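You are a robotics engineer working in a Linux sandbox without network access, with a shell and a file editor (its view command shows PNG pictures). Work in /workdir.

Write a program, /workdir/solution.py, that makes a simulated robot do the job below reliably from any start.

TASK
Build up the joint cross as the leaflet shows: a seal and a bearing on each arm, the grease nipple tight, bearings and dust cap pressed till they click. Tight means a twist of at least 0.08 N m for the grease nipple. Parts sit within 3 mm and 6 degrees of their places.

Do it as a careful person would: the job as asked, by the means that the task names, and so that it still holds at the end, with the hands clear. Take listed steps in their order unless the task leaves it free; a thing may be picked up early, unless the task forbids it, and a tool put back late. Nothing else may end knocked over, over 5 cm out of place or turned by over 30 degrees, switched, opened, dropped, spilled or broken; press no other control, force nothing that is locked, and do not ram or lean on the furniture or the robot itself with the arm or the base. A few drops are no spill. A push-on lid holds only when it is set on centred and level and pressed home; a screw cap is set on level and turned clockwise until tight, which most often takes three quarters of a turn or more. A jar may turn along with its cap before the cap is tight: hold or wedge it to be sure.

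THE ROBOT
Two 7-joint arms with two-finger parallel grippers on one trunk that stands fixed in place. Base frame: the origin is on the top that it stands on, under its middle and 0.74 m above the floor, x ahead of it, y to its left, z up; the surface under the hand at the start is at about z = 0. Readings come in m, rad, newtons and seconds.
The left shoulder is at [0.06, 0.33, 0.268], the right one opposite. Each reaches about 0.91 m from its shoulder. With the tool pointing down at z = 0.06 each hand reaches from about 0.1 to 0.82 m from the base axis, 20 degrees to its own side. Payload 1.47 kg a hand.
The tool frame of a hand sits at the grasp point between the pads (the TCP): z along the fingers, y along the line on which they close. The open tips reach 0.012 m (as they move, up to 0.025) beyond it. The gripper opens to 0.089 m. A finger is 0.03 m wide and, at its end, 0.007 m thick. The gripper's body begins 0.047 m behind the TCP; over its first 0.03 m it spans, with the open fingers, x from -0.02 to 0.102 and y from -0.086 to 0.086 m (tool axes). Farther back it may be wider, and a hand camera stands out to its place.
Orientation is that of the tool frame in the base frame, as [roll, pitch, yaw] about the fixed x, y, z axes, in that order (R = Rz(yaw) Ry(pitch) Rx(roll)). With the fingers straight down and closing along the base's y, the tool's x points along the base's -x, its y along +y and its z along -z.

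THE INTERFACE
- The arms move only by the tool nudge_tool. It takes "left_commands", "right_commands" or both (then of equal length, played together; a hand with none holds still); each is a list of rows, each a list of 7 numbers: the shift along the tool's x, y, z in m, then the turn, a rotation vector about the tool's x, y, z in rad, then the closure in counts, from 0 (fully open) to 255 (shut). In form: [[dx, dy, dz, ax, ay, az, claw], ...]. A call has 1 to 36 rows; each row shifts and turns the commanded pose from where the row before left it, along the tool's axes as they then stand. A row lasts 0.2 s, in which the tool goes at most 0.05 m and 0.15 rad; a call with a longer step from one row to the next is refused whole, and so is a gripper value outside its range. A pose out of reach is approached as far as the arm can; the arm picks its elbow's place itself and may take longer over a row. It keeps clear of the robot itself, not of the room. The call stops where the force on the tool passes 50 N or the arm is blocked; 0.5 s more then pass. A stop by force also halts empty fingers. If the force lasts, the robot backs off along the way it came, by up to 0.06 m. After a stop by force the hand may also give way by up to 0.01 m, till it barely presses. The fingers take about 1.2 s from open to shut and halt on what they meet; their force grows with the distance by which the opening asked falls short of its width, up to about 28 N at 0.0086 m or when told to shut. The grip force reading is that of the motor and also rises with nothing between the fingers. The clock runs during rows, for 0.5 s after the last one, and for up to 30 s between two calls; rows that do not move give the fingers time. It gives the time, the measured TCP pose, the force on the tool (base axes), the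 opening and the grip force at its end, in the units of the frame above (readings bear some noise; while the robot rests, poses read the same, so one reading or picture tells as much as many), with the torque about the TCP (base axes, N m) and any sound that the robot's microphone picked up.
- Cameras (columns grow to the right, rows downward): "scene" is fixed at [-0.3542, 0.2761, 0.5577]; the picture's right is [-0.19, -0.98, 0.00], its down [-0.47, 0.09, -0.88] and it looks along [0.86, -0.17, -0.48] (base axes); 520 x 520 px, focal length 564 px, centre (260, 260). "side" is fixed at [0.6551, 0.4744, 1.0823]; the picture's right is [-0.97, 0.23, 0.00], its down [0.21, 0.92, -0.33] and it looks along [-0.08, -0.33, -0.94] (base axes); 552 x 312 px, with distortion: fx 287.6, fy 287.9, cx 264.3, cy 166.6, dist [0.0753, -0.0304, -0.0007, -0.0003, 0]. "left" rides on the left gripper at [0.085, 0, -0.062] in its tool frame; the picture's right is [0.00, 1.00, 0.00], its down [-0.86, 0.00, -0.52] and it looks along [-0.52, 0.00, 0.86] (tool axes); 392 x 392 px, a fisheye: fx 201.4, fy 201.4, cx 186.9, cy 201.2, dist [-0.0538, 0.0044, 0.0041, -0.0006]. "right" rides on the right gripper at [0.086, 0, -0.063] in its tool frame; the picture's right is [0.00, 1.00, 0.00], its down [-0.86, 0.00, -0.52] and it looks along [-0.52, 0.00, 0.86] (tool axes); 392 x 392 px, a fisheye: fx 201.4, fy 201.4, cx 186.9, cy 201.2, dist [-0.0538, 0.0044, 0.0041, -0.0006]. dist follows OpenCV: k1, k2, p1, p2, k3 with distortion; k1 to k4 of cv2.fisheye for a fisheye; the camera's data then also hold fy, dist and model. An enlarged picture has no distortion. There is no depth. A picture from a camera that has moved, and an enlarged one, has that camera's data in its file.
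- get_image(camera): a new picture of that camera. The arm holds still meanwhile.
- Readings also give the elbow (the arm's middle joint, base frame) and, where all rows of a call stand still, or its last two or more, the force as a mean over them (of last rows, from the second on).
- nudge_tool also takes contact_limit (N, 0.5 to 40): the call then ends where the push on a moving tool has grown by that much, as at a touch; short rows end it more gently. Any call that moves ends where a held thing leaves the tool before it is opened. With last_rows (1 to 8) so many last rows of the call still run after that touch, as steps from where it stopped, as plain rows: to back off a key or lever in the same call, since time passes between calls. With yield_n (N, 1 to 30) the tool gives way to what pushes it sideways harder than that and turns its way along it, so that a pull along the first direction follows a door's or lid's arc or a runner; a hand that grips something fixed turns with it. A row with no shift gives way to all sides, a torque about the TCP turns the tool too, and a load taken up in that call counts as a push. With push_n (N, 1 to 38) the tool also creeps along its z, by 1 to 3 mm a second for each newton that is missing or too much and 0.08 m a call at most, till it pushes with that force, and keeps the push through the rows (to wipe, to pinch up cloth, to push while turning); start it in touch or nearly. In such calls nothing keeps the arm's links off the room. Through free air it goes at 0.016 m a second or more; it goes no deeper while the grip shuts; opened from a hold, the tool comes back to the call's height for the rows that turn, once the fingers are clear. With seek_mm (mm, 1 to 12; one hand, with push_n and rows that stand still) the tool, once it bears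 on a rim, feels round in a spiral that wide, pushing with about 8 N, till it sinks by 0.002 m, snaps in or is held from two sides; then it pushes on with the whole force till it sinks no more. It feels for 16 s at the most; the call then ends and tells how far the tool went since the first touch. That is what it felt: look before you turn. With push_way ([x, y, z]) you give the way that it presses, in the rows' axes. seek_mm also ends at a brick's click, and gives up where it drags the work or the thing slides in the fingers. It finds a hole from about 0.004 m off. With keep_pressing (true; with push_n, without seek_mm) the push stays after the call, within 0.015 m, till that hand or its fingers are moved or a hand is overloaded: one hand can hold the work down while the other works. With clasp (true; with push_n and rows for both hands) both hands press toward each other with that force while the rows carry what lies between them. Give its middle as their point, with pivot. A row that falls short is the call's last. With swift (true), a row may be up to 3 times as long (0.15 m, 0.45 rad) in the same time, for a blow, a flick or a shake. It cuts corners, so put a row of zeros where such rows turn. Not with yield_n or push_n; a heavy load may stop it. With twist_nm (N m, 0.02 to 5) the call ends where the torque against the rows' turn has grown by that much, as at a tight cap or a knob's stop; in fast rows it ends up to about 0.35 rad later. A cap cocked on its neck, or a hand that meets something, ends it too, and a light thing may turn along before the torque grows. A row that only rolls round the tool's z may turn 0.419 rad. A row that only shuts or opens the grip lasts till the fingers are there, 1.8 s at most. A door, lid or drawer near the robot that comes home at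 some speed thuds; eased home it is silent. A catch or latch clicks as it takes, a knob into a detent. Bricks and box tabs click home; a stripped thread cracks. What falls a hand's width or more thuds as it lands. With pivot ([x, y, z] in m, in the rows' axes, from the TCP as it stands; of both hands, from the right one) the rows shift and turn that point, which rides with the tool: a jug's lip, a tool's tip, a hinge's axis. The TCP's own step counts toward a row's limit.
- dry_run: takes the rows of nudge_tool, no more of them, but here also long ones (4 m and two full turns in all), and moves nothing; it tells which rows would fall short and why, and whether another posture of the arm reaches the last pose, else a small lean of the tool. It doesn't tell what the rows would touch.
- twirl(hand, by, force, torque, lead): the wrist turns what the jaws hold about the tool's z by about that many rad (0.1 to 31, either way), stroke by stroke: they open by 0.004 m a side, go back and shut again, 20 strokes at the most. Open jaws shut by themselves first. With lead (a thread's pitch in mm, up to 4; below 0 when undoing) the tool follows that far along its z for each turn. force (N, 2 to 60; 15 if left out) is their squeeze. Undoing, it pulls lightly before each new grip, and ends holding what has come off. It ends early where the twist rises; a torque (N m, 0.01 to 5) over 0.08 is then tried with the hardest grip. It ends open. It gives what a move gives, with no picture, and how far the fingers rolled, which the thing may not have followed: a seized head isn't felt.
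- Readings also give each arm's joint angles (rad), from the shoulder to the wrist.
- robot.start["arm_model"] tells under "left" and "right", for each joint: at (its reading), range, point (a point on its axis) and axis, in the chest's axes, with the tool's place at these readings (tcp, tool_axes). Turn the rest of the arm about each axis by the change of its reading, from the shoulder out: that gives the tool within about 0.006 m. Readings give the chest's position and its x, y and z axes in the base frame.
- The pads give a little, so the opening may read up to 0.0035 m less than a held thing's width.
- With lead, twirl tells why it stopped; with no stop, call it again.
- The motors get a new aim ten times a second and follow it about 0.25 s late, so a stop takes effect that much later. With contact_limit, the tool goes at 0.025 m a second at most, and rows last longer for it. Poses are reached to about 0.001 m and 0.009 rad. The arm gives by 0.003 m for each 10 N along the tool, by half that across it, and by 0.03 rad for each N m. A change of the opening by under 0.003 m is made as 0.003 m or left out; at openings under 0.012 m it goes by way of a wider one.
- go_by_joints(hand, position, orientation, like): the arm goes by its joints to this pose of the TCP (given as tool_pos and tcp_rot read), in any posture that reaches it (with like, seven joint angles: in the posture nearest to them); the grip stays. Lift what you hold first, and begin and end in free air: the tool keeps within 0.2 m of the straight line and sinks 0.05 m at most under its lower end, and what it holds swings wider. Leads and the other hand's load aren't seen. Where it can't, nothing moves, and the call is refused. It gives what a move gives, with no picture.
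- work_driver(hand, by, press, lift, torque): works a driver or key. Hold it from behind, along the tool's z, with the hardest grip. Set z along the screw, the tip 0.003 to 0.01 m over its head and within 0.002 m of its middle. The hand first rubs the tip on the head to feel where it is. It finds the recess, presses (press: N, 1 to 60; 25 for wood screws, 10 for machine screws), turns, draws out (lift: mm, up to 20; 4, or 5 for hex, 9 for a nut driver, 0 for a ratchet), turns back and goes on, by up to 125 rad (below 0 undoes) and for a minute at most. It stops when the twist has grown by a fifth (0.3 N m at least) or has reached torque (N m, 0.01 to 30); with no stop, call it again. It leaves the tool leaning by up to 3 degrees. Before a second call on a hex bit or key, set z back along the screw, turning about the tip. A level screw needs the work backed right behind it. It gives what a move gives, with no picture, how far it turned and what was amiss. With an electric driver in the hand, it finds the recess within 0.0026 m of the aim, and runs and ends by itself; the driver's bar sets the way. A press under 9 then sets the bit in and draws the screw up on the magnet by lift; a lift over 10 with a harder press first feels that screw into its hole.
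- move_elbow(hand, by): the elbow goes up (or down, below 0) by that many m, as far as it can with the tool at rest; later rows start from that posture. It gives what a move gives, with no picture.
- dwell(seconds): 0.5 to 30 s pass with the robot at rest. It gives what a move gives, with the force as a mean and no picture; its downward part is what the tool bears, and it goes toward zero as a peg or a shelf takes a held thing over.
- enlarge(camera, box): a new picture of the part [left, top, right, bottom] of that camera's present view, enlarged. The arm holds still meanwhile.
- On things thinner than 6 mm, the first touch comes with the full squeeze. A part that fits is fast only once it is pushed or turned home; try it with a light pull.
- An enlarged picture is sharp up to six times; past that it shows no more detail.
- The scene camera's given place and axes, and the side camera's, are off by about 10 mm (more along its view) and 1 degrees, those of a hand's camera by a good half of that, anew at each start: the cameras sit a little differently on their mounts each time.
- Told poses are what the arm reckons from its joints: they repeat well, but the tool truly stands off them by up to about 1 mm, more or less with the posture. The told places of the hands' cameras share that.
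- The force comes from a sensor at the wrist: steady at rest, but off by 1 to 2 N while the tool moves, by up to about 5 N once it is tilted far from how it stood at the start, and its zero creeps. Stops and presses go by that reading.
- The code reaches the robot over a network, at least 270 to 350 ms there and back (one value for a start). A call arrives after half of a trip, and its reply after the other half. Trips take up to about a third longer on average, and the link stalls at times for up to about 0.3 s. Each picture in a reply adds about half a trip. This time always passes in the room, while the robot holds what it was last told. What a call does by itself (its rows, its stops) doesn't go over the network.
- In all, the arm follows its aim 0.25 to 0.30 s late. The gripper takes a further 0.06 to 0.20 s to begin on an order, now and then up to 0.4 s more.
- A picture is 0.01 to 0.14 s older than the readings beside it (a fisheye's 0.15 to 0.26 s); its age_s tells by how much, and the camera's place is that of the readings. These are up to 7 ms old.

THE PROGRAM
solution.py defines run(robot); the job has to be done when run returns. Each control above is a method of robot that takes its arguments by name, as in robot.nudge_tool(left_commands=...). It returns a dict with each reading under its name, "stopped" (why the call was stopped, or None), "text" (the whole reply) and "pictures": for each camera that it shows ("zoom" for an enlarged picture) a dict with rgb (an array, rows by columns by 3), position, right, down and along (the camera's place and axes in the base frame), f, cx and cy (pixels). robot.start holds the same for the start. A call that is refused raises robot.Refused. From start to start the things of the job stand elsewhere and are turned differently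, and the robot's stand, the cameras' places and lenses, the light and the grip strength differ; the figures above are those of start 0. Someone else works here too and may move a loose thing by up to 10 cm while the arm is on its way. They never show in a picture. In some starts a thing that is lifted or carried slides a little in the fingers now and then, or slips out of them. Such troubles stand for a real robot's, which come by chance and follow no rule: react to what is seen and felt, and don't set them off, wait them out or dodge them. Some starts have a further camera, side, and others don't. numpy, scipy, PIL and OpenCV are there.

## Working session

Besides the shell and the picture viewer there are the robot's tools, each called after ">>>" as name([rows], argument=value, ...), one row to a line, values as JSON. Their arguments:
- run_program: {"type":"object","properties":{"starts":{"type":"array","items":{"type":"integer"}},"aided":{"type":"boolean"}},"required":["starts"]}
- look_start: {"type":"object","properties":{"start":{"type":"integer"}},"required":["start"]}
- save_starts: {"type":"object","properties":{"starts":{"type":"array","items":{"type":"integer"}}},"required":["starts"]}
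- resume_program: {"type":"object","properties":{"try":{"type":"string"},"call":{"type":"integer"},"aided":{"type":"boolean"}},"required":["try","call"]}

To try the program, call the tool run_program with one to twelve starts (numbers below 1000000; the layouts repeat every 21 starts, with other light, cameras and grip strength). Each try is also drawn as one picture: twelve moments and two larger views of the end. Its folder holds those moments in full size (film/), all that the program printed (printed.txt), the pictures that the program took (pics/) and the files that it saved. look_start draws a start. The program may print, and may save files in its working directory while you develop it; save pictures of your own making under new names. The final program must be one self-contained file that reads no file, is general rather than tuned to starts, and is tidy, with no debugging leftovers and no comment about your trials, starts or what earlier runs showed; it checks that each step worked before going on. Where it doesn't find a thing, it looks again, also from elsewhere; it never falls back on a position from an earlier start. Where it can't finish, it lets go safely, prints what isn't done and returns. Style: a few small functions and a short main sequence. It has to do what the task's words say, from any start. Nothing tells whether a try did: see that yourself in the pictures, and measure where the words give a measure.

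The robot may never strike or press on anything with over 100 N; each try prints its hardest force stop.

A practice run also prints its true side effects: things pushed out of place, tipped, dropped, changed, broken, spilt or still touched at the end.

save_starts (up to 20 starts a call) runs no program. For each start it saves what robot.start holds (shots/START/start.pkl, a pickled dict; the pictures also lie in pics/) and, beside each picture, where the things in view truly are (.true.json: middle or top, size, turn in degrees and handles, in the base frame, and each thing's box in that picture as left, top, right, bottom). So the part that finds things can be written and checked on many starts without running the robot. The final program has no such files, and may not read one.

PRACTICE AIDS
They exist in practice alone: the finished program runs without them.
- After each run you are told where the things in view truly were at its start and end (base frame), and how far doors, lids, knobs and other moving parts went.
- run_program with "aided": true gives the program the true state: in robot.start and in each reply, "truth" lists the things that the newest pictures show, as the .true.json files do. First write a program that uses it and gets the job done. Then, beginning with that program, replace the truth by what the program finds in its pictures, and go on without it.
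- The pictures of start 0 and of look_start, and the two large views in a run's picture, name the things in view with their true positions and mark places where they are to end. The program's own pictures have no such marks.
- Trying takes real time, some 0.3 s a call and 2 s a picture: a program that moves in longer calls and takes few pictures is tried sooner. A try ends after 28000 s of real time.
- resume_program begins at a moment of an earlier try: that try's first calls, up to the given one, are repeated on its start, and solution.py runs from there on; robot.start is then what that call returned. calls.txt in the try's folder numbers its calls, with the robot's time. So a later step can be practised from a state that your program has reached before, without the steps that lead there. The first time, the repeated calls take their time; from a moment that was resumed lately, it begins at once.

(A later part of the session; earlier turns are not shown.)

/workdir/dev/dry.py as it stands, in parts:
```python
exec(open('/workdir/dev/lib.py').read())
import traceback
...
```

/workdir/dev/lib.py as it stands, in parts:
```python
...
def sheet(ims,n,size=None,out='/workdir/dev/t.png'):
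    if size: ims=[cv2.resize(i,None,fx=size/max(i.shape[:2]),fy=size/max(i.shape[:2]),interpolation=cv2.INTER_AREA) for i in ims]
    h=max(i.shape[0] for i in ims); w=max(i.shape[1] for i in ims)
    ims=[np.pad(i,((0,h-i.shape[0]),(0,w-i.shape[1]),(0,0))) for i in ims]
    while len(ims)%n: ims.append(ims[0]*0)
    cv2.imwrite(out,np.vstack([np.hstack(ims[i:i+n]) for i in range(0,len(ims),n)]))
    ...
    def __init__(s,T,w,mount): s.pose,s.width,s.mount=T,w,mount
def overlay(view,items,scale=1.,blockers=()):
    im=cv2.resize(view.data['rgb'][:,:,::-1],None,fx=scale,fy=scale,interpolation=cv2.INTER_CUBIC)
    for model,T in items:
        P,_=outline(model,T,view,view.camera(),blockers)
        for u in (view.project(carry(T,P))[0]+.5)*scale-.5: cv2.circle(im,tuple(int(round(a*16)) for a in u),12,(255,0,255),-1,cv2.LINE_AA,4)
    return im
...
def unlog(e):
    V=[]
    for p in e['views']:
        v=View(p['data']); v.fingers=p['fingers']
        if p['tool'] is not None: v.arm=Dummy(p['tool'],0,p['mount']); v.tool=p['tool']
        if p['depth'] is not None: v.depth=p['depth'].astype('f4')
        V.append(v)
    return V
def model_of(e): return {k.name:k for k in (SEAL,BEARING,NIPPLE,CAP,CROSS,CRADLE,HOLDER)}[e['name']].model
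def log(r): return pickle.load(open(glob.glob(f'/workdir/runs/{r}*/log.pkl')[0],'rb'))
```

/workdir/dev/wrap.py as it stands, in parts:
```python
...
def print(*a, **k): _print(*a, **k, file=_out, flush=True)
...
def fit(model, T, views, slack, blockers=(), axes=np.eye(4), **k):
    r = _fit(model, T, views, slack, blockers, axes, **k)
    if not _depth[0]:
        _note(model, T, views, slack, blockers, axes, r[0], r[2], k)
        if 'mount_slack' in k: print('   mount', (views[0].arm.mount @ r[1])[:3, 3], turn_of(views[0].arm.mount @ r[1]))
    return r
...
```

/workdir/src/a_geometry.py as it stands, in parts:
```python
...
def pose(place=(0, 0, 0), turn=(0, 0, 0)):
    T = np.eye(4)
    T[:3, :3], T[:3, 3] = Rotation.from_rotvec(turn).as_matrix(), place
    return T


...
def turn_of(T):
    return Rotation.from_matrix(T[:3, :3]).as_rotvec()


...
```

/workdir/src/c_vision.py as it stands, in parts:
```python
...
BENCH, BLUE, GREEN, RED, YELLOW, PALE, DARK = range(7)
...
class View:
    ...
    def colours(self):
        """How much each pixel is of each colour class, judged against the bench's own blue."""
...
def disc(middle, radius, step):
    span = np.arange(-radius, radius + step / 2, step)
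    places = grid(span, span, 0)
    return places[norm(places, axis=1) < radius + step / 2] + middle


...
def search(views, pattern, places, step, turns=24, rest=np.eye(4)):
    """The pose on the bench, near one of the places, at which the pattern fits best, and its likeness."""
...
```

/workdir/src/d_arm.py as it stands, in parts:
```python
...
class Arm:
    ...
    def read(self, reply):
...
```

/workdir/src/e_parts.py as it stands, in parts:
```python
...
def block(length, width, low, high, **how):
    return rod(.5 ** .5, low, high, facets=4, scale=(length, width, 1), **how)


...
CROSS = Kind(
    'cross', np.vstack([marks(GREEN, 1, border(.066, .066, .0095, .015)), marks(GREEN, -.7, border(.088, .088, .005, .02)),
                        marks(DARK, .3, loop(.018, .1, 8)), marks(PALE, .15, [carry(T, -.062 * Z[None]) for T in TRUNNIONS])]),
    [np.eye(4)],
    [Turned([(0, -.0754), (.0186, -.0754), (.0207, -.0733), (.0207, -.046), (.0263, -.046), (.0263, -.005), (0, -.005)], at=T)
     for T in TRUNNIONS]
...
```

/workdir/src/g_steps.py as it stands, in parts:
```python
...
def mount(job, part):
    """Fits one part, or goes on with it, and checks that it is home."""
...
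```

>>> run_program(starts=[6,0,4,12], aided=true)

```text
start 6: the program ran to its end; ended at 978 s after 433 calls; force stops 0; side effects: none; picture: runs/017_start6/film.png
truly, at the start (base frame, m): red seal middle [0.169, -0.115, 0.037], turned -45.0 degrees; red seal middle [0.24, -0.185, 0.037], turned -45.0 degrees; red seal middle [0.07, 0.155, 0.037], turned -61.0 degrees; red seal middle [0.118, 0.068, 0.037], turned -61.0 degrees; needle bearing middle [0.221, -0.061, 0.038], turned -45.0 degrees; needle bearing middle [0.292, -0.131, 0.038], turned -45.0 degrees; needle bearing middle [0.135, 0.191, 0.038], turned -61.0 degrees; needle bearing middle [0.184, 0.104, 0.038], turned -61.0 degrees; grease nipple middle [0.572, -0.343, 0.009], turned -141.0 degrees; yellow dust cap middle [0.558, -0.484, 0.034], turned 32.0 degrees; leaflet middle [0.502, -0.024, 0.133], turned -49.0 degrees; bearing cradle middle [0.232, -0.121, 0.008], turned -45.0 degrees; bearing cradle middle [0.129, 0.131, 0.008], turned -61.0 degrees
truly, at the end (base frame, m): red seal middle [0.414, -0.214, 0.078], turned 0.0 degrees; red seal middle [0.465, -0.265, 0.077], turned -90.0 degrees; red seal middle [0.414, -0.316, 0.078], turned 180.0 degrees; red seal middle [0.363, -0.265, 0.078], turned 90.0 degrees; needle bearing middle [0.414, -0.335, 0.078], turned 180.0 degrees; needle bearing middle [0.484, -0.265, 0.078], turned -90.0 degrees; needle bearing middle [0.414, -0.195, 0.078], turned 0.0 degrees; needle bearing middle [0.344, -0.265, 0.078], turned 90.0 degrees; grease nipple middle [0.414, -0.265, 0.119], turned -130.0 degrees; yellow dust cap middle [0.414, -0.265, 0.131], turned 60.0 degrees

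start 0: the program ran to its end; ended at 747 s after 350 calls; force stops 0; side effects: none; picture: runs/017_start0/film.png
truly, at the start (base frame, m): red seal middle [0.627, -0.019, 0.037], turned -162.0 degrees; red seal middle [0.532, -0.051, 0.037], turned -162.0 degrees; red seal middle [0.879, 0.231, 0.037], turned -171.0 degrees; red seal middle [0.78, 0.216, 0.037], turned -171.0 degrees; needle bearing middle [0.65, -0.091, 0.038], turned -162.0 degrees; needle bearing middle [0.555, -0.122, 0.038], turned -162.0 degrees; needle bearing middle [0.891, 0.157, 0.038], turned -171.0 degrees; needle bearing middle [0.792, 0.142, 0.038], turned -171.0 degrees; grease nipple middle [0.139, 0.018, 0.009], turned 79.0 degrees; yellow dust cap middle [0.116, 0.051, 0.034], turned -95.0 degrees; leaflet middle [0.553, -0.318, 0.133], turned 179.0 degrees; nipple holder middle [0.14, 0.049, 0.017], turned 175.0 degrees; bearing cradle middle [0.592, -0.073, 0.008], turned -162.0 degrees
truly, at the end (base frame, m): red seal middle [0.406, 0.081, 0.078], turned -45.0 degrees; red seal middle [0.406, 0.009, 0.078], turned -135.0 degrees; red seal middle [0.334, 0.081, 0.077], turned 45.0 degrees; red seal middle [0.334, 0.009, 0.077], turned 135.0 degrees; needle bearing middle [0.32, 0.095, 0.078], turned 45.0 degrees; needle bearing middle [0.32, -0.005, 0.078], turned 135.0 degrees; needle bearing middle [0.42, 0.095, 0.078], turned -45.0 degrees; needle bearing middle [0.42, -0.005, 0.078], turned -135.0 degrees; grease nipple middle [0.139, 0.014, 0.009], turned 85.0 degrees; yellow dust cap middle [0.115, 0.048, 0.034], turned -93.0 degrees

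start 4: the program ran to its end; ended at 88 s after 39 calls; force stops 0; side effects: none; picture: runs/017_start4/film.png
truly, at the start (base frame, m): red seal middle [0.367, -0.155, 0.037], turned 3.0 degrees; red seal middle [0.467, -0.15, 0.037], turned 3.0 degrees; red seal middle [0.105, -0.168, 0.037], turned 5.0 degrees; red seal middle [0.205, -0.159, 0.037], turned 5.0 degrees; needle bearing middle [0.363, -0.081, 0.038], turned 3.0 degrees; needle bearing middle [0.463, -0.075, 0.038], turned 3.0 degrees; needle bearing middle [0.099, -0.093, 0.038], turned 5.0 degrees; needle bearing middle [0.199, -0.085, 0.038], turned 5.0 degrees; grease nipple middle [0.781, -0.025, 0.009], turned -119.0 degrees; yellow dust cap middle [0.799, -0.192, 0.034], turned 127.0 degrees; leaflet middle [0.585, 0.206, 0.133], turned 12.0 degrees; bearing cradle middle [0.415, -0.113, 0.008], turned 3.0 degrees; bearing cradle middle [0.152, -0.124, 0.008], turned 5.0 degrees
truly, at the end (base frame, m): red seal middle [0.367, -0.155, 0.037], turned 3.0 degrees; red seal middle [0.467, -0.15, 0.037], turned 3.0 degrees; red seal middle [0.105, -0.168, 0.037], turned 5.0 degrees; red seal middle [0.205, -0.159, 0.037], turned 5.0 degrees; needle bearing middle [0.363, -0.081, 0.038], turned 3.0 degrees; needle bearing middle [0.463, -0.075, 0.038], turned 3.0 degrees; needle bearing middle [0.099, -0.093, 0.038], turned 5.0 degrees; needle bearing middle [0.199, -0.085, 0.038], turned 5.0 degrees; grease nipple middle [0.781, -0.025, 0.009], turned -119.0 degrees; yellow dust cap middle [0.799, -0.192, 0.034], turned 127.0 degrees

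start 12: the program ran to its end; ended at 793 s after 331 calls; force stops 0; side effects: none; picture: runs/017_start12/film.png
truly, at the start (base frame, m): red seal middle [0.114, -0.067, 0.037], turned -76.0 degrees; red seal middle [0.139, -0.163, 0.037], turned -76.0 degrees; red seal middle [0.117, 0.216, 0.037], turned -100.0 degrees; red seal middle [0.1, 0.118, 0.037], turned -100.0 degrees; needle bearing middle [0.187, -0.048, 0.038], turned -76.0 degrees; needle bearing middle [0.212, -0.145, 0.038], turned -76.0 degrees; needle bearing middle [0.191, 0.204, 0.038], turned -100.0 degrees; needle bearing middle [0.174, 0.105, 0.038], turned -100.0 degrees; grease nipple middle [0.262, -0.527, 0.009], turned 70.0 degrees; yellow dust cap middle [0.329, -0.582, 0.034], turned -1.0 degrees; leaflet middle [0.606, -0.184, 0.133], turned -90.0 degrees; bearing cradle middle [0.166, -0.105, 0.008], turned -76.0 degrees; nipple holder middle [0.329, -0.558, 0.017], turned -91.0 degrees; bearing cradle middle [0.148, 0.16, 0.008], turned -100.0 degrees
truly, at the end (base frame, m): red seal middle [0.291, -0.294, 0.078], turned -45.0 degrees; red seal middle [0.291, -0.366, 0.077], turned -135.0 degrees; red seal middle [0.219, -0.294, 0.077], turned 45.0 degrees; red seal middle [0.219, -0.366, 0.077], turned 135.0 degrees; needle bearing middle [0.305, -0.28, 0.078], turned -45.0 degrees; needle bearing middle [0.305, -0.38, 0.078], turned -135.0 degrees; needle bearing middle [0.205, -0.28, 0.078], turned 45.0 degrees; needle bearing middle [0.205, -0.38, 0.078], turned 135.0 degrees; grease nipple middle [0.255, -0.33, 0.119], turned -179.0 degrees; yellow dust cap middle [0.255, -0.33, 0.131], turned 45.0 degrees
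```

```bash
cd /workdir; cat > dev/show.sh <<'E'
# show.sh try [from-pattern]: condensed log
f=$(ls -d /workdir/runs/$1*)/log.txt
grep -v '^   call [0-9]* nudge_tool   p' $f | sed -e 's/stopped in //; s/(right hand)/R/; s/(left hand)/L/; s/  */ /g; s/0\./\./g' | cut -c1-${2:-170}
E
sh dev/show.sh 017_start6 | grep -n -A200 "==== grease" | cut -c1-190; echo; sh dev/show.sh 017_start4
```

```text
132:[302 t646] mount ==== grease nipple
133- spot grease nipple .73 [ .578 -.343 .008] x [. . 1.] z [ .54 -.84 . ]
134- spot grease nipple 1.07 [ .576 -.344 .008] x [. . 1.] z [-.67 .74 . ]
135- #59 sight grease nipple found .84 at [ .5732 -.3431 .0085] moved [-2.6 .5 . ] turn [ . . -.04] truth-fit [-1.2 .1 .5]
136-[310 t659] take right grease nipple hold 2 tilt 0
137-[314 t670] set_down w .0288
138- #60 measure_held grease nipple found .93 at [ .4365 -.6294 .0399] moved [ .4 .9 -.4] turn [ .003 -.003 .001] truth-fit [-1.5 .4 -.9]
139- spot grease nipple .98 [ .432 -.625 .009] x [. . 1.] z [.21 .98 . ]
140- #61 sight grease nipple found .34 at [ .4362 -.6256 .0085] moved [ 4.2 -.5 . ] turn [ . . -.069] truth-fit [-1.2 -2.4 .5]
141- spot grease nipple .92 [ .439 -.632 .008] x [. . 1.] z [-.44 -.9 . ]
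142- spot grease nipple 1.07 [ .438 -.628 .008] x [. . 1.] z [-.29 .96 . ]
143- #62 sight grease nipple found .78 at [ .4359 -.6294 .0085] moved [-2.2 -1.3 . ] turn [ . . -.194] truth-fit [-.9 1.4 .5]
144- spot grease nipple .98 [ .432 -.624 .008] x [. . 1.] z [-.23 -.97 . ]
145- #63 sight grease nipple found .29 at [ .4362 -.625 .0085] moved [ 4.2 -.9 . ] turn [ . . -.044] truth-fit [-1.2 -3. .5]
146- spot grease nipple .90 [ .438 -.632 .009] x [. . 1.] z [-.27 -.96 . ]
147- spot grease nipple 1.07 [ .438 -.627 .009] x [. . 1.] z [ .22 -.98 . ]
148- #64 sight grease nipple found .73 at [ .4358 -.6294 .0085] moved [-2.4 -2.6 . ] turn [ . . -.127] truth-fit [-.8 1.4 .5]
149- spot grease nipple 1.00 [ .432 -.623 .009] x [. . 1.] z [-.23 -.97 . ]
150- #65 sight grease nipple found .30 at [ .4361 -.6255 .0085] moved [ 4. -2.4 . ] turn [ . . -.023] truth-fit [-1.1 -2.5 .5]
151-the grease nipple could not be taken up
152-[354 t737] recover !!!!
153:[356 t743] mount ==== grease nipple
154- spot grease nipple .92 [ .438 -.633 .008] x [. . 1.] z [-.47 -.88 . ]
155- spot grease nipple 1.07 [ .438 -.627 .008] x [. . 1.] z [ .15 -.99 . ]
156- #66 sight grease nipple found .79 at [ .4358 -.6295 .0085] moved [-2. -2.9 . ] turn [ . . -.057] truth-fit [-.8 1.5 .5]
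157- spot grease nipple 1.02 [ .438 -.625 .008] x [. . 1.] z [-.41 .91 . ]
158- #67 sight grease nipple found .29 at [ .4392 -.6274 .0085] moved [ 1.1 -2.7 . ] turn [ . . -3.109] truth-fit [-4.2 -.6 .5]
159- spot grease nipple .92 [ .439 -.63 .008] x [. . 1.] z [-.23 -.97 . ]
160- spot grease nipple 1.06 [ .438 -.626 .008] x [. . 1.] z [ .24 -.97 . ]
161- #68 sight grease nipple found .72 at [ .4358 -.6294 .0085] moved [-2.6 -3.1 . ] turn [ . . -.151] truth-fit [-.8 1.4 .5]
162-[377 t776] take right grease nipple hold 0 tilt 5
163-[383 t790] put_on w .0196
164- #69 measure_held grease nipple found .74 at [ .4131 -.2637 .1393] moved [.9 .1 1. ] turn [ . -.032 .001] truth-fit [ .9 -.3 3.7]
165- #70 put_on cross found .75 at [ .4138 -.2655 -. ] moved [-.1 -.3 -. ] turn [. . .] 
166-[393 t811] screw_tight 
167- #71 short_of_seat grease nipple found .69 at [ .4141 -.2653 .1213] moved [ .2 -. -3.8] turn [-.002 -.001 -.017] truth-fit [-.1 .3 1.7]
168- call 401 twirl {'fingers rolled': 16.005, 'strokes': 6} p [ .4132 -.2648 .1408] F [-.1, -.3, .2] w .026
169- call 402 twirl the twist at the wrist rose to the torque ask {'fingers rolled': 8.203, 'strokes': 5} p [ .4136 -.2651 .1394] F [-.3, -.2, .3] w .026
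170- #72 short_of_seat grease nipple found .69 at [ .4138 -.265 .1184] moved [-.2 -. -.9] turn [-.004 .001 .963] truth-fit [ .2 -. .6]
171-[405 t920] mount ==== dust cap
172- spot holder 1.23 [ .545 -.46 . ] x [ .49 -.87 . ] z [. . 1.]
173- #73 track holder found .60 at [ .5456 -.4633 . ] moved [ .1 -2.9 . ] turn [. . .041] 
174- #74 sight dust cap found .93 at [ .5584 -.4835 .0335] moved [.2 .2 . ] turn [ . . -.002] truth-fit [-.4 -.5 .5]
175-[411 t933] take right dust cap hold 0 tilt 0
176-[417 t947] put_on w .0141
177- #75 measure_held dust cap found .90 at [ .4139 -.2653 .154 ] moved [ .1 .1 -.2] turn [-.002 .004 . ] truth-fit [-.9 -.7 -. ]
178- #76 put_on cross found .64 at [ .4131 -.265 -.0001] moved [-.8 .1 -.1] turn [. . .] 
179- call 424 nudge_tool row 14 R: changed by as much as wa p [ .4141 -.2648 .1524] F [-.3, -.4, 1.6] w .0141
180- call 425 nudge_tool row 10 R: changed by as much as wa {'heard': 'snap'} p [ .4141 -.265 .1515] F [-.1, -.5, 1.1] w .0141
181- #77 short_of_seat dust cap found .86 at [ .4138 -.2652 .1314] moved [-.1 .1 -.2] turn [.001 .001 . ] truth-fit [ .2 .2 -.4]
182-END calls 433 t 977.9 cpu 39

 spot leaflet .75 [.586 .21 . ] x [.98 .18 . ] z [. . 1.]
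 spot cross .65 [ .628 -.038 . ] x [-.01 -1. . ] z [. . 1.]
 spot cradle 1.00 [ .419 -.106 . ] x [1. .05 . ] z [. . 1.]
 spot cradle .95 [ .147 -.117 . ] x [1. .08 . ] z [. . 1.]
 spot cross .63 [ .625 -.033 . ] x [-.02 -1. . ] z [. . 1.]
 #0 calibrate cross found .23 at [ .6245 -.0354 -.0006] moved [-. -2.8 -.6] turn [. . .029] 
 mount [ .083 -.0036 -.0688] [-.4083 -.3972 1.5341]
 #1 calibrate cross found .22 at [ .6241 -.0345 -.0002] moved [-.4 -1.9 -.2] turn [. . .033] 
 mount [ .0827 -.0033 -.0671] [-.4122 -.4032 1.536 ]
 #2 calibrate cross found .22 at [ .6244 -.0345 -.0001] moved [-.2 -1.8 -.1] turn [. . .009] 
 mount [ .0846 -.0052 -.0684] [-.418 -.4019 1.5324]
 #3 calibrate cross found .20 at [ .6241 -.034 .0001] moved [-.5 -1.3 .1] turn [. . .005] 
 mount [ .0841 -.0047 -.0698] [-.4154 -.3998 1.5313]
 #4 calibrate cross found .21 at [ .6259 -.0351 .0003] moved [ 1.4 -2.4 .3] turn [. . .002] 
 mount [ .0856 -.0007 -.0697] [-.4127 -.4164 1.5294]
 #5 calibrate cross found .22 at [ .6253 -.0345 -.0002] moved [ .7 -1.9 -.2] turn [. . .018] 
 mount [ .0841 -.0017 -.0672] [-.4107 -.4073 1.523 ]
Stopped: the cross cannot be measured
 posture off 39 [ 1.61 -1.16 -.18 1.3 -.2 1.61 -2.4 ] [1.239, -1.061, -.401, 1.297, .232, 1.621, -2.686]
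Not done: 4 x seal
Not done: 4 x bearing
Not done: 1 x grease nipple
Not done: 1 x dust cap
END calls 39 t 87.8 cpu 21
```

View /workdir/runs/017_start6/film.png

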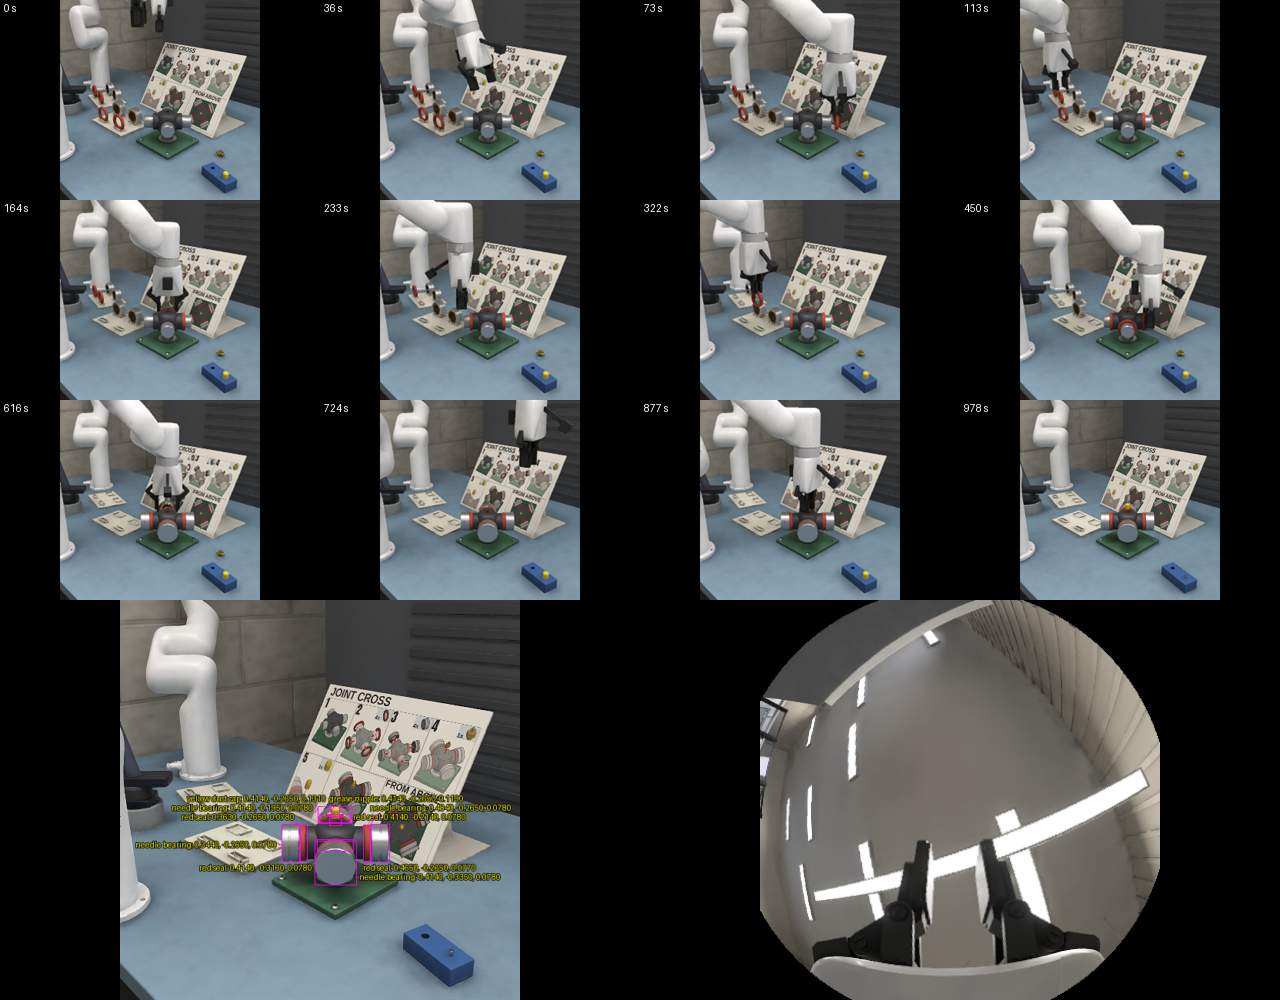

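```bash
cd /workdir; export OMP_NUM_THREADS=1; cat > dev/ov.py <<'E'
# ov.py run idx... : overlays of logged fits
exec(open('/workdir/dev/lib.py').read())
L=log(sys.argv[1]); ims=[]
for i in map(int,sys.argv[2:]):
    e=L[i]
    for v in unlog(e)[:6]:
        m=model_of(e); im=overlay(v,[(m,e['R'])],420/max(v.size),e['blockers']); cv2.putText(im,'%d %.2f'%(i,e['found']),(4,16),0,.55,(0,255,255),1); ims.append(im)
sheet(ims,min(3,len(ims)))
E
python3 dev/ov.py 017_start4 1; sh dev/show.sh 017_start0 | grep -A200 "==== grease" | cut -c1-190 | head -40
```

```text
[286 t627] mount ==== grease nipple
 spot grease nipple .75 [.136 .019 .008] x [. . 1.] z [ .74 -.68 . ]
 spot grease nipple .88 [.137 .02 .008] x [. . 1.] z [1. .08 . ]
 #54 sight grease nipple found .48 at [.14 .0233 .0085] moved [3.4 3.5 . ] turn [ . . -.043] truth-fit [-1. -5.3 .5]
 spot grease nipple .87 [.134 .018 .008] x [. . 1.] z [ 1. -.05 . ]
 #55 sight grease nipple found .76 at [.1366 .0195 .0085] moved [2.8 1.4 . ] turn [. . 3.003] truth-fit [ 2.4 -1.5 .5]
 spot grease nipple .88 [.138 .018 .008] x [. . 1.] z [-.99 .15 . ]
 #56 sight grease nipple found .82 at [.1369 .0191 .0085] moved [-1.1 .7 . ] turn [ . . -.041] truth-fit [ 2.1 -1.1 .5]
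[303 t658] take left grease nipple hold 2 tilt 14
 call 307 nudge_tool row 14 L: changed by as much as was p [.1378 .0218 .0526] F [.5, -.7, 1.0] w .04
the fingers met something on their way to the grease nipple
[307 t667] recover !!!!
[309 t672] mount ==== grease nipple
 spot grease nipple .88 [.134 .018 .008] x [. . 1.] z [ 1. -.04 . ]
 #57 sight grease nipple found .82 at [.137 .0183 .0085] moved [2.9 .2 . ] turn [ . . -.129] truth-fit [ 2. -1.3 .5]
[314 t676] take left grease nipple hold 2 tilt 14
 call 316 nudge_tool row 15 L: changed by as much as was p [.1376 .0209 .0527] F [.0, -.5, 1.5] w .04
the fingers met something on their way to the grease nipple
[316 t682] recover !!!!
[318 t687] mount ==== grease nipple
 spot grease nipple .88 [.137 .016 .008] x [. . 1.] z [-.99 .17 . ]
 #58 sight grease nipple found .89 at [.1369 .018 .0085] moved [-.4 1.7 . ] turn [. . .006] truth-fit [ 2.1 -1. .5]
[323 t691] take left grease nipple hold 2 tilt 14
 call 325 nudge_tool row 15 L: changed by as much as was p [.1377 .0205 .0529] F [.6, -.9, .8] w .04
the fingers met something on their way to the grease nipple
[325 t698] recover !!!!
[327 t702] mount ==== grease nipple
 spot grease nipple .88 [.135 .017 .008] x [. . 1.] z [ .99 -.15 . ]
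 #59 sight grease nipple found .90 at [.1367 .0173 .0085] moved [ 1.3 -.2 . ] turn [. . .001] truth-fit [ 2.3 -1.3 .5]
[332 t706] take left grease nipple hold 2 tilt 14
 call 334 nudge_tool row 14 L: changed by as much as was p [.1371 .0201 .0526] F [.6, .4, 1.8] w .04
the fingers met something on their way to the grease nipple
[334 t712] recover !!!!
[336 t717] mount ==== grease nipple
 spot grease nipple .88 [.136 .015 .008] x [. . 1.] z [-1. -.02 . ]
 #60 sight grease nipple found .71 at [.1369 .0156 .0085] moved [.7 1.1 . ] turn [ . . -.112] truth-fit [ 2.1 -1.6 .5]
[342 t726] take left grease nipple hold 2 tilt 5
 call 344 nudge_tool row 14 L: changed by as much as was p [.1406 .0142 .0519] F [.1, -.4, 1.3] w .04
the fingers met something on their way to the grease nipple
[344 t732] recover !!!!
```

View /workdir/dev/t.png

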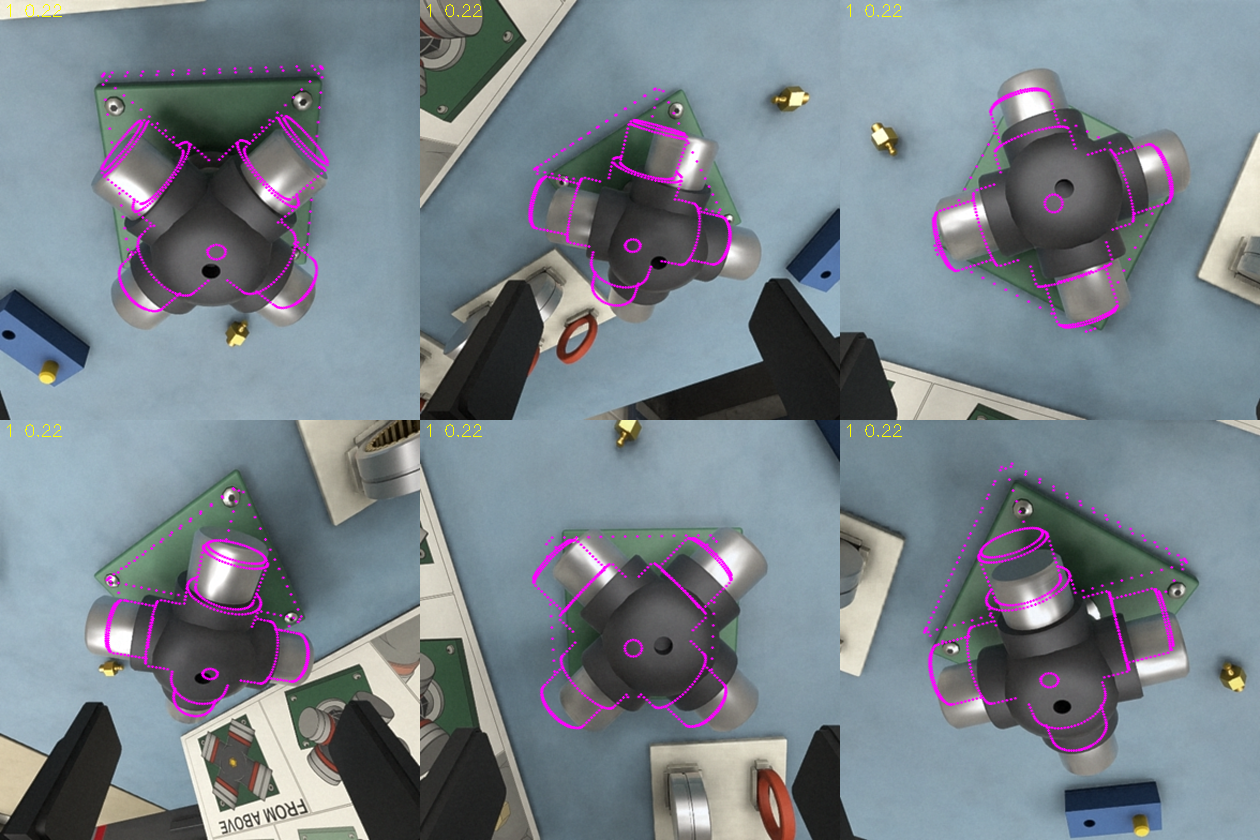

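```bash
cd /workdir; export OMP_NUM_THREADS=1; cat > dev/c1.py <<'E'
exec(open('/workdir/dev/lib.py').read())
rng=np.random.default_rng(1)
MS=[.006,.006,.01,.015,.015,.015]
for r in sys.argv[1:]:
    e=log(r)[0]; V=unlog(e); T=e['T']
    t=time.time(); Tc,sc=search(V,CROSS.marks,disc(T[:3,3],.04,.01),.01,23); print(r,'colour',Tc[:3,3],sc,time.time()-t)
    R,ch,f=fit(CROSS.model,Tc,V,[.01,.01,.001,0,0,.05],e['blockers'],mount_slack=MS,spans=(.012,.008,.008,.006,.004,.003,.002,.0012,.0007,.0005,.0005))
    print(' ref',R[:3,3],f,ch[:3,3],turn_of(ch))
    M=V[0].arm.mount@ch
    for spans in [(.008,.006,.004,.003,.002,.0012,.0007,.0005,.0005),(.014,.012,.01,.008,.006,.004,.003,.002,.0012,.0007,.0005,.0005)]:
        res=[]; t=time.time(); rng=np.random.default_rng(1)
        for i in range(6):
            m=M@pose(rng.normal(size=3)*[.005,.005,.009],rng.normal(size=3)*.01)
            for v in V: v.arm.mount=m
            Tc,sc=search(V,CROSS.marks,disc(T[:3,3],.04,.01),.01,23)
            a=fit(CROSS.model,Tc,V,[.01,.01,.001,0,0,.05],e['blockers'],mount_slack=MS,spans=spans)
            res.append('%.0f>%.1f/%.2f'%(1000*norm((Tc-R)[:3,3]),1000*norm((a[0]-R)[:3,3]),a[2]))
        print('  ',len(spans),res,round(time.time()-t))
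E
python3 dev/c1.py 017_start4 017_start0 > dev/o1 & python3 dev/c1.py 017_start6 017_start12 > dev/o2; wait; cat dev/o1 dev/o2
```

```text
017_start4 colour [ 0.6296 -0.0444  0.    ] 0.6392108406943661 0.38738131523132324
 ref [ 0.6301 -0.0447 -0.0001] 0.8576795 [-0.0052 -0.0027  0.0154] [ 0.0058 -0.0056  0.004 ]
   9 ['1>0.1/0.86', '3>0.1/0.86', '9>0.0/0.86', '7>0.1/0.86', '5>6.2/0.20', '12>11.8/0.28'] 11
   12 ['1>0.0/0.86', '3>0.1/0.86', '9>0.0/0.86', '7>0.1/0.86', '5>0.0/0.86', '12>14.3/0.26'] 14
017_start0 colour [0.3701 0.0464 0.    ] 0.8252869858149029 0.30329060554504395
 ref [0.3689 0.0451 0.0005] 0.8536793 [-0.0046 -0.0011 -0.0147] [0.0055 0.0125 0.0024]
   9 ['2>0.0/0.85', '4>0.0/0.85', '4>0.1/0.85', '10>0.1/0.85', '7>3.9/0.22', '8>11.0/0.31'] 9
   12 ['2>0.0/0.85', '4>0.0/0.85', '4>0.1/0.85', '10>0.1/0.85', '7>0.1/0.85', '8>2.5/0.45'] 11
017_start6 colour [ 0.4132 -0.2719  0.    ] 0.7095162085275973 0.3901200294494629
 ref [ 0.4139 -0.2652 -0.0001] 0.8720208 [-0.0029 -0.0018  0.0009] [0.0078 0.0068 0.0123]
   9 ['1>0.0/0.87', '3>0.0/0.87', '5>0.0/0.87', '10>0.0/0.87', '10>10.4/0.32', '10>14.1/0.28'] 11
   12 ['1>0.0/0.87', '3>0.0/0.87', '5>0.0/0.87', '10>0.0/0.87', '10>0.0/0.87', '10>13.1/0.29'] 14
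017_start12 colour [ 0.2519 -0.3307  0.    ] 0.7555848579461191 0.3233673572540283
 ref [ 0.2549 -0.3299  0.0003] 0.834445 [ 0.0005 -0.0002 -0.0055] [ 0.0081 -0.0016  0.003 ]
   9 ['3>0.0/0.84', '3>0.0/0.83', '8>0.0/0.84', '7>0.0/0.83', '8>9.4/0.28', '2>3.8/0.18'] 9
   12 ['3>0.0/0.83', '3>0.0/0.84', '8>0.0/0.83', '7>0.0/0.83', '8>3.5/0.41', '2>0.1/0.83'] 11
```

```bash
cd /workdir; export OMP_NUM_THREADS=1; sh dev/show.sh 017_start12 | grep -v "spot \|track \|put_on cross\|^.[0-9]* t[0-9]*. \(put_on\|push_home\)" | cut -c1-150
```

```text
 REFUSED 4 go_by_joints it found no way there; nothing moved [ .48 -1.05 .26 .96 -.13 .69 -2.28]
 REFUSED 5 go_by_joints it found no way there; nothing moved [ .3 -1.19 .15 1.26 .19 .58 -2.28]
 #0 calibrate cross found .83 at [ .2549 -.3299 .0003] moved [-1.1 -2.4 .3] turn [ . . -.036] 
 mount [ .0886 .0004 -.0671] [-.4194 -.4207 1.5315]
[25 t49] mount ==== seal
 #2 sight seal found .89 at [ .1398 -.1644 .037 ] moved [-.1 .1 . ] turn [ . . -.004] truth-fit [-.8 1.4 . ]
[31 t61] take right seal hold 0 tilt 15
 #3 measure_held seal found .88 at [ .3216 -.3955 .0782] moved [-1. -. -.7] turn [-.005 .001 .002] truth-fit [-.6 -.5 -.2]
 call 52 nudge_tool row 29 R: changed by as much as wa p [ .3051 -.3804 .0961] F [.6, -.1, .9] w .0443
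 #5 short_of_seat seal found .71 at [ .2914 -.3665 .078 ] moved [-. . -.7] turn [-.001 .006 . ] truth-fit [-.4 .5 -1. ]
[56 t119] mount ==== seal
 #7 sight seal found .81 at [ .1146 -.0675 .037 ] moved [ .3 -.1 . ] turn [ . . -.001] truth-fit [-.6 .5 . ]
[63 t129] take right seal hold 0 tilt 0
 #8 measure_held seal found .89 at [ .3208 -.2638 .0779] moved [-.4 . -.3] turn [-.002 -.005 .002] truth-fit [ .2 -.2 -.9]
 call 80 nudge_tool row 28 R: changed by as much as wa p [ .305 -.2798 .0961] F [.7, 1.6, .4] w .0447
 #10 short_of_seat seal found .78 at [ .2912 -.2938 .0779] moved [-.1 -. -.1] turn [-. .004 -. ] truth-fit [-.2 -.2 .1]
[84 t180] mount ==== seal
 #12 sight seal found .75 at [.0991 .1177 .037 ] moved [-.5 -.1 . ] turn [. . .038] truth-fit [.9 .3 . ]
[90 t189] take right seal hold 0 tilt 0
 #13 measure_held seal found .89 at [ .1891 -.3959 .0789] moved [-.6 .1 -.4] turn [-.006 -.006 .005] truth-fit [-.1 -.1 -.9]
 call 112 nudge_tool row 28 R: changed by as much as wa p [ .2112 -.3867 .0944] F [-.9, .5, 1.1] w .0447
 #15 short_of_seat seal found .77 at [ .2186 -.3666 .0777] moved [-.3 .4 -.6] turn [-.002 .004 -. ] truth-fit [ .4 .6 -.7]
[116 t251] mount ==== seal
 #17 sight seal found .78 at [.1169 .2157 .037 ] moved [.3 .1 . ] turn [ . . -.011] truth-fit [.1 .3 . ]
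[124 t265] take right seal hold 0 tilt 15
 #18 measure_held seal found .94 at [ .1889 -.2638 .0783] moved [-.3 . -.3] turn [-.002 .006 .001] truth-fit [ .1 -.2 -.3]
 call 146 nudge_tool row 29 R: changed by as much as wa p [ .2112 -.2734 .094 ] F [-1.7, 1.1, .9] w .0447
 #20 short_of_seat seal found .76 at [ .2189 -.2933 .0777] moved [-.3 -.3 -.4] turn [.002 .005 . ] truth-fit [ .1 -.7 -.7]
[150 t324] mount ==== bearing
 #22 sight bearing found .53 at [ .2121 -.1447 .0378] moved [.3 .3 . ] turn [ . . -.015] truth-fit [-.1 -.3 .2]
[155 t330] take right bearing hold 0 tilt 0
 #23 measure_held bearing found .86 at [ .3272 -.4031 .0777] moved [-1. -.1 .2] turn [ . -.032 -.002] truth-fit [-.2 .1 -.7]
 call 167 nudge_tool row 24 R: changed by as much as wa p [ .3047 -.38 .093 ] F [.1, -.5, -2.7] w .0605
 call 168 nudge_tool row 13 R: changed by as much as wa {'heard': 'snap'} p [ .3016 -.3766 .0938] F [-2.6, 2.3, 1.6] w .0605
 #25 short_of_seat bearing found .87 at [ .304 -.3791 .078 ] moved [. . .5] turn [ . -.003 -. ] truth-fit [ 1. -.9 -. ]
[172 t371] mount ==== bearing
 #27 sight bearing found .58 at [ .1875 -.0479 .0378] moved [ .8 -.1 . ] turn [. . .019] truth-fit [-.5 -.1 .2]
[178 t378] take right bearing hold 0 tilt 0
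 #28 measure_held bearing found .87 at [ .3266 -.2581 .077 ] moved [.1 . .6] turn [. .029 .002] truth-fit [-.6 .1 -. ]
 call 191 nudge_tool row 9 R: changed by as much as was p [ .316 -.2692 .093 ] F [-.4, .6, -2.8] w .0605
 #30 measure_held bearing found .84 at [ .3268 -.2587 .0775] moved [-.1 -.1 .1] turn [ . -. .001] truth-fit [ .2 -.3 .5]
 call 195 nudge_tool row 22 R: changed by as much as wa p [ .3064 -.279 .0926] F [-.7, .5, -2.2] w .0605
 call 196 nudge_tool row 12 R: changed by as much as wa {'heard': 'snap'} p [ .3038 -.2816 .093 ] F [1.1, 1.1, -2.1] w .0605
 #32 short_of_seat bearing found .77 at [ .304 -.2808 .078 ] moved [. .1 .6] turn [-.001 -.005 . ] truth-fit [ 1. .8 -. ]
[200 t430] mount ==== bearing
 #34 sight bearing found .57 at [.174 .1052 .0378] moved [.4 .3 . ] turn [ . . -.016] truth-fit [-. -.2 .2]
[206 t440] take right bearing hold 0 tilt 0
 #35 measure_held bearing found .83 at [ .1832 -.401 .0774] moved [ .5 -.1 1.1] turn [ . .015 -.004] truth-fit [ .8 . -.4]
 call 221 nudge_tool row 7 R: changed by as much as was p [ .1986 -.3972 .0911] F [-.5, .9, -2.8] w .0605
 #37 measure_held bearing found .81 at [ .1831 -.402 .0776] moved [-. -.1 .2] turn [ . .003 -.002] truth-fit [.9 . .4]
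 call 227 nudge_tool row 23 R: changed by as much as wa p [ .2091 -.3867 .0913] F [-1.7, -.9, -2.9] w .0605
 call 228 nudge_tool {'heard': 'snap'} p [ .216 -.3791 .0906] F [-13.9, -16.0, -1.2] w .0605
 #39 short_of_seat bearing found .85 at [ .2056 -.3795 .0779] moved [-.1 .3 . ] turn [ .003 -.006 . ] truth-fit [-.6 -.5 .1]
[232 t497] mount ==== bearing
 #41 sight bearing found .63 at [.1908 .2034 .0378] moved [ .5 -.7 . ] turn [. . .016] truth-fit [ .2 -.4 .2]
[240 t510] take right bearing hold 0 tilt 0
 #42 measure_held bearing found .82 at [ .1834 -.2575 .0782] moved [-.4 -.1 .3] turn [-. -.035 .002] truth-fit [ .6 -.5 -.2]
 call 250 nudge_tool row 12 R: changed by as much as wa p [ .2022 -.2673 .0905] F [-.3, 1.2, -5.0] w .0605
 #44 measure_held bearing found .85 at [ .1827 -.2566 .0786] moved [-.3 -. .3] turn [-. -.004 .003] truth-fit [ .3 -.4 .4]
 call 255 nudge_tool row 22 R: changed by as much as wa p [ .2092 -.2736 .0906] F [-1.4, 1.3, -2.9] w .0605
 call 256 nudge_tool {'heard': 'snap'} p [ .2149 -.2795 .0909] F [-15.6, 17.3, -3.8] w .0605
 #46 short_of_seat bearing found .78 at [ .2062 -.2808 .078 ] moved [-. -.1 .8] turn [ . -.003 -. ] truth-fit [-1.2 .8 . ]
[260 t559] mount ==== grease nipple
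 #47 sight grease nipple found .69 at [ .2611 -.527 .0085] moved [-2.1 .8 . ] turn [. . 2.925] truth-fit [ .9 -. .5]
 #48 sight grease nipple found .44 at [ .2614 -.5269 .0085] moved [-.7 -1. . ] turn [ . . -.187] truth-fit [ .6 -.1 .5]
[274 t581] take right grease nipple hold 0 tilt 5
 #49 measure_held grease nipple found .58 at [ .2554 -.3295 .1376] moved [-.5 .4 .1] turn [-.521 .023 .062] truth-fit [-.4 .5 .4]
 call 284 nudge_tool row 10 R: changed by as much as wa p [ .2548 -.3495 .137 ] F [.4, .7, 1.1] w .0195
[286 t611] screw_tight 
 #51 short_of_seat grease nipple found .65 at [ .2549 -.3301 .1213] moved [ .2 . -3.8] turn [-.001 -.002 -.003] truth-fit [.1 .1 1.7]
 call 294 twirl {'fingers rolled': 16.005, 'strokes': 6} p [ .2548 -.3298 .1414] F [-.1, .8, .5] w .0288
 call 295 twirl the twist at the wrist rose to the torque ask {'fingers rolled': 9.128, 'strokes': 6} p [ .2555 -.3302 .1389] F [-.4, .8, .8] w .026
 #52 short_of_seat grease nipple found .64 at [ .2549 -.3299 .1179] moved [-. -. -.4] turn [ .004 .001 -.014] truth-fit [ .1 -.1 1.1]
[298 t727] mount ==== dust cap
 #54 sight dust cap found .87 at [ .3287 -.5819 .0335] moved [. .2 . ] turn [ . . -.004] truth-fit [ .3 -.1 .5]
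 #56 sight dust cap found .82 at [ .3287 -.5822 .0335] moved [-.2 -. . ] turn [ . . -.003] truth-fit [.3 .2 .5]
[308 t745] take right dust cap hold 0 tilt 0
 #57 measure_held dust cap found .88 at [ .2553 -.3299 .1531] moved [ .2 -.1 .3] turn [ .002 .001 -. ] truth-fit [-.3 -.1 -.1]
 call 322 nudge_tool row 16 R: changed by as much as wa p [ .2552 -.3298 .153 ] F [-.7, .4, 1.7] w .0137
 call 323 nudge_tool row 8 R: changed by as much as was {'heard': 'snap'} p [ .2546 -.3301 .1517] F [-1.2, .6, 1.6] w .0137
 #59 short_of_seat dust cap found .83 at [ .255 -.3299 .1311] moved [ . -.1 .1] turn [-.002 .002 . ] truth-fit [-. -.1 -.1]
END calls 331 t 792.4 cpu 32
```

```bash
cd /workdir; export OMP_NUM_THREADS=1; cat > dev/c2.py <<'E'
exec(open('/workdir/dev/lib.py').read())
MS=[.006,.006,.01,.015,.015,.015]
def tinted(v,c):
    w=copy(v); w.light=cv2.GaussianBlur(v.colours()[...,[c]*3],(0,0),1.5)*100+100; return w
FINE=(.005,.004,.003,.002,.0012,.0007,.0005,.0005)
PL=[block(.15,.15,0,.0095,smooth=True)]+[copy(b) for b in CROSS.model[:4]+CROSS.model[6:]]
for b in PL[1:]: b.edges=b.edges[:0]
for r in sys.argv[1:]:
    e=log(r)[0]; V=unlog(e); T=e['T']
    Tc,sc=search(V,CROSS.marks,disc(T[:3,3],.04,.01),.01,23)
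    R,ch,f=fit(CROSS.model,Tc,V,[.01,.01,.001,0,0,.05],e['blockers'],mount_slack=MS,spans=(.012,.008,.008,.006,.004,.003,.002,.0012,.0007,.0005,.0005))
    M=V[0].arm.mount@ch; G=[tinted(v,GREEN) for v in V]
    for model in (CROSS.model,PL):
        res=[]; t=time.time(); rng=np.random.default_rng(1)
        for i in range(10):
            m=M@pose(rng.normal(size=3)*[.006,.006,.01],rng.normal(size=3)*.012)
            for v in V: v.arm.mount=m
            Tc=pose(rng.normal(size=3)*[.008,.008,0])@R@pose(turn=rng.normal()*.05*Z)
            a=fit(model,Tc,G,[.01,.01,0,0,0,.05],e['blockers'],mount_slack=MS,spans=(.025,.02,.015,.01,.007,.005))
            for v in V: v.arm.mount=m@a[1]
            b=fit(CROSS.model,a[0],V,[.01,.01,.001,0,0,.05],e['blockers'],mount_slack=MS,spans=FINE)
            res.append('%.0f>%.1f>%.1f/%.2f'%(1000*norm((Tc-R)[:3,3]),1000*norm((a[0]-R)[:3,3]),1000*norm((b[0]-R)[:3,3]),b[2]))
        print(r,' '.join(res),round(time.time()-t))
E
python3 dev/c2.py 017_start4 017_start0 > dev/o1 2>&1 & python3 dev/c2.py 017_start6 017_start12 > dev/o2 2>&1; wait; cat dev/o1 dev/o2; python3 dev/ov.py 017_start12 22 27 34 48 49 51
```

```text
017_start4 6>0.1>0.1/0.86 2>0.2>0.1/0.86 4>0.1>0.0/0.86 14>0.1>0.1/0.86 4>0.1>0.0/0.86 7>0.0>0.0/0.86 6>0.0>0.0/0.86 12>0.2>0.1/0.86 5>0.1>0.1/0.86 1>0.1>0.0/0.86 23
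017_start4 6>0.5>0.1/0.86 2>0.4>0.0/0.86 4>0.9>0.0/0.86 14>0.5>0.1/0.86 4>0.6>0.0/0.86 7>0.5>0.0/0.85 6>0.6>0.0/0.85 12>0.5>0.0/0.86 5>0.5>0.0/0.86 1>0.5>0.0/0.86 14
017_start0 6>0.5>0.2/0.85 2>0.5>0.2/0.86 4>0.5>0.2/0.85 14>0.6>0.2/0.85 4>0.4>0.2/0.85 7>0.5>0.2/0.85 6>0.5>0.2/0.85 12>0.5>0.2/0.86 5>0.5>0.2/0.85 1>0.5>0.1/0.85 21
017_start0 6>0.5>0.2/0.86 2>0.5>0.2/0.85 4>0.5>0.1/0.85 14>2.0>0.1/0.85 4>0.4>0.2/0.86 7>0.4>0.2/0.85 6>0.5>0.1/0.85 12>0.6>0.2/0.85 5>0.6>0.2/0.85 1>0.6>0.1/0.85 12
017_start6 6>0.1>0.0/0.87 2>0.1>0.0/0.87 4>0.1>0.0/0.87 14>0.4>0.0/0.87 4>0.1>0.0/0.87 7>0.2>0.0/0.87 6>0.1>0.0/0.87 12>0.1>0.0/0.87 5>0.1>0.0/0.87 1>0.2>0.0/0.87 23
017_start6 6>0.6>0.0/0.87 2>0.8>0.0/0.87 4>0.7>0.0/0.87 14>8.0>4.1/0.42 4>0.8>0.0/0.87 7>0.8>0.0/0.87 6>0.8>0.0/0.87 12>0.6>0.0/0.87 5>0.6>0.0/0.87 1>0.5>0.0/0.87 14
017_start12 6>0.3>0.1/0.84 2>0.3>0.1/0.84 4>0.3>0.1/0.84 14>0.9>0.2/0.84 4>0.3>0.1/0.84 7>0.2>0.1/0.84 6>0.2>0.1/0.84 12>0.3>0.1/0.84 5>0.2>0.1/0.84 1>0.2>0.2/0.84 21
017_start12 6>0.6>0.1/0.84 2>0.5>0.1/0.83 4>0.5>0.1/0.84 14>7.8>5.4/0.28 4>0.5>0.1/0.84 7>0.4>0.1/0.84 6>0.5>0.1/0.84 12>0.8>0.1/0.84 5>0.6>0.1/0.84 1>0.7>0.1/0.84 12
```

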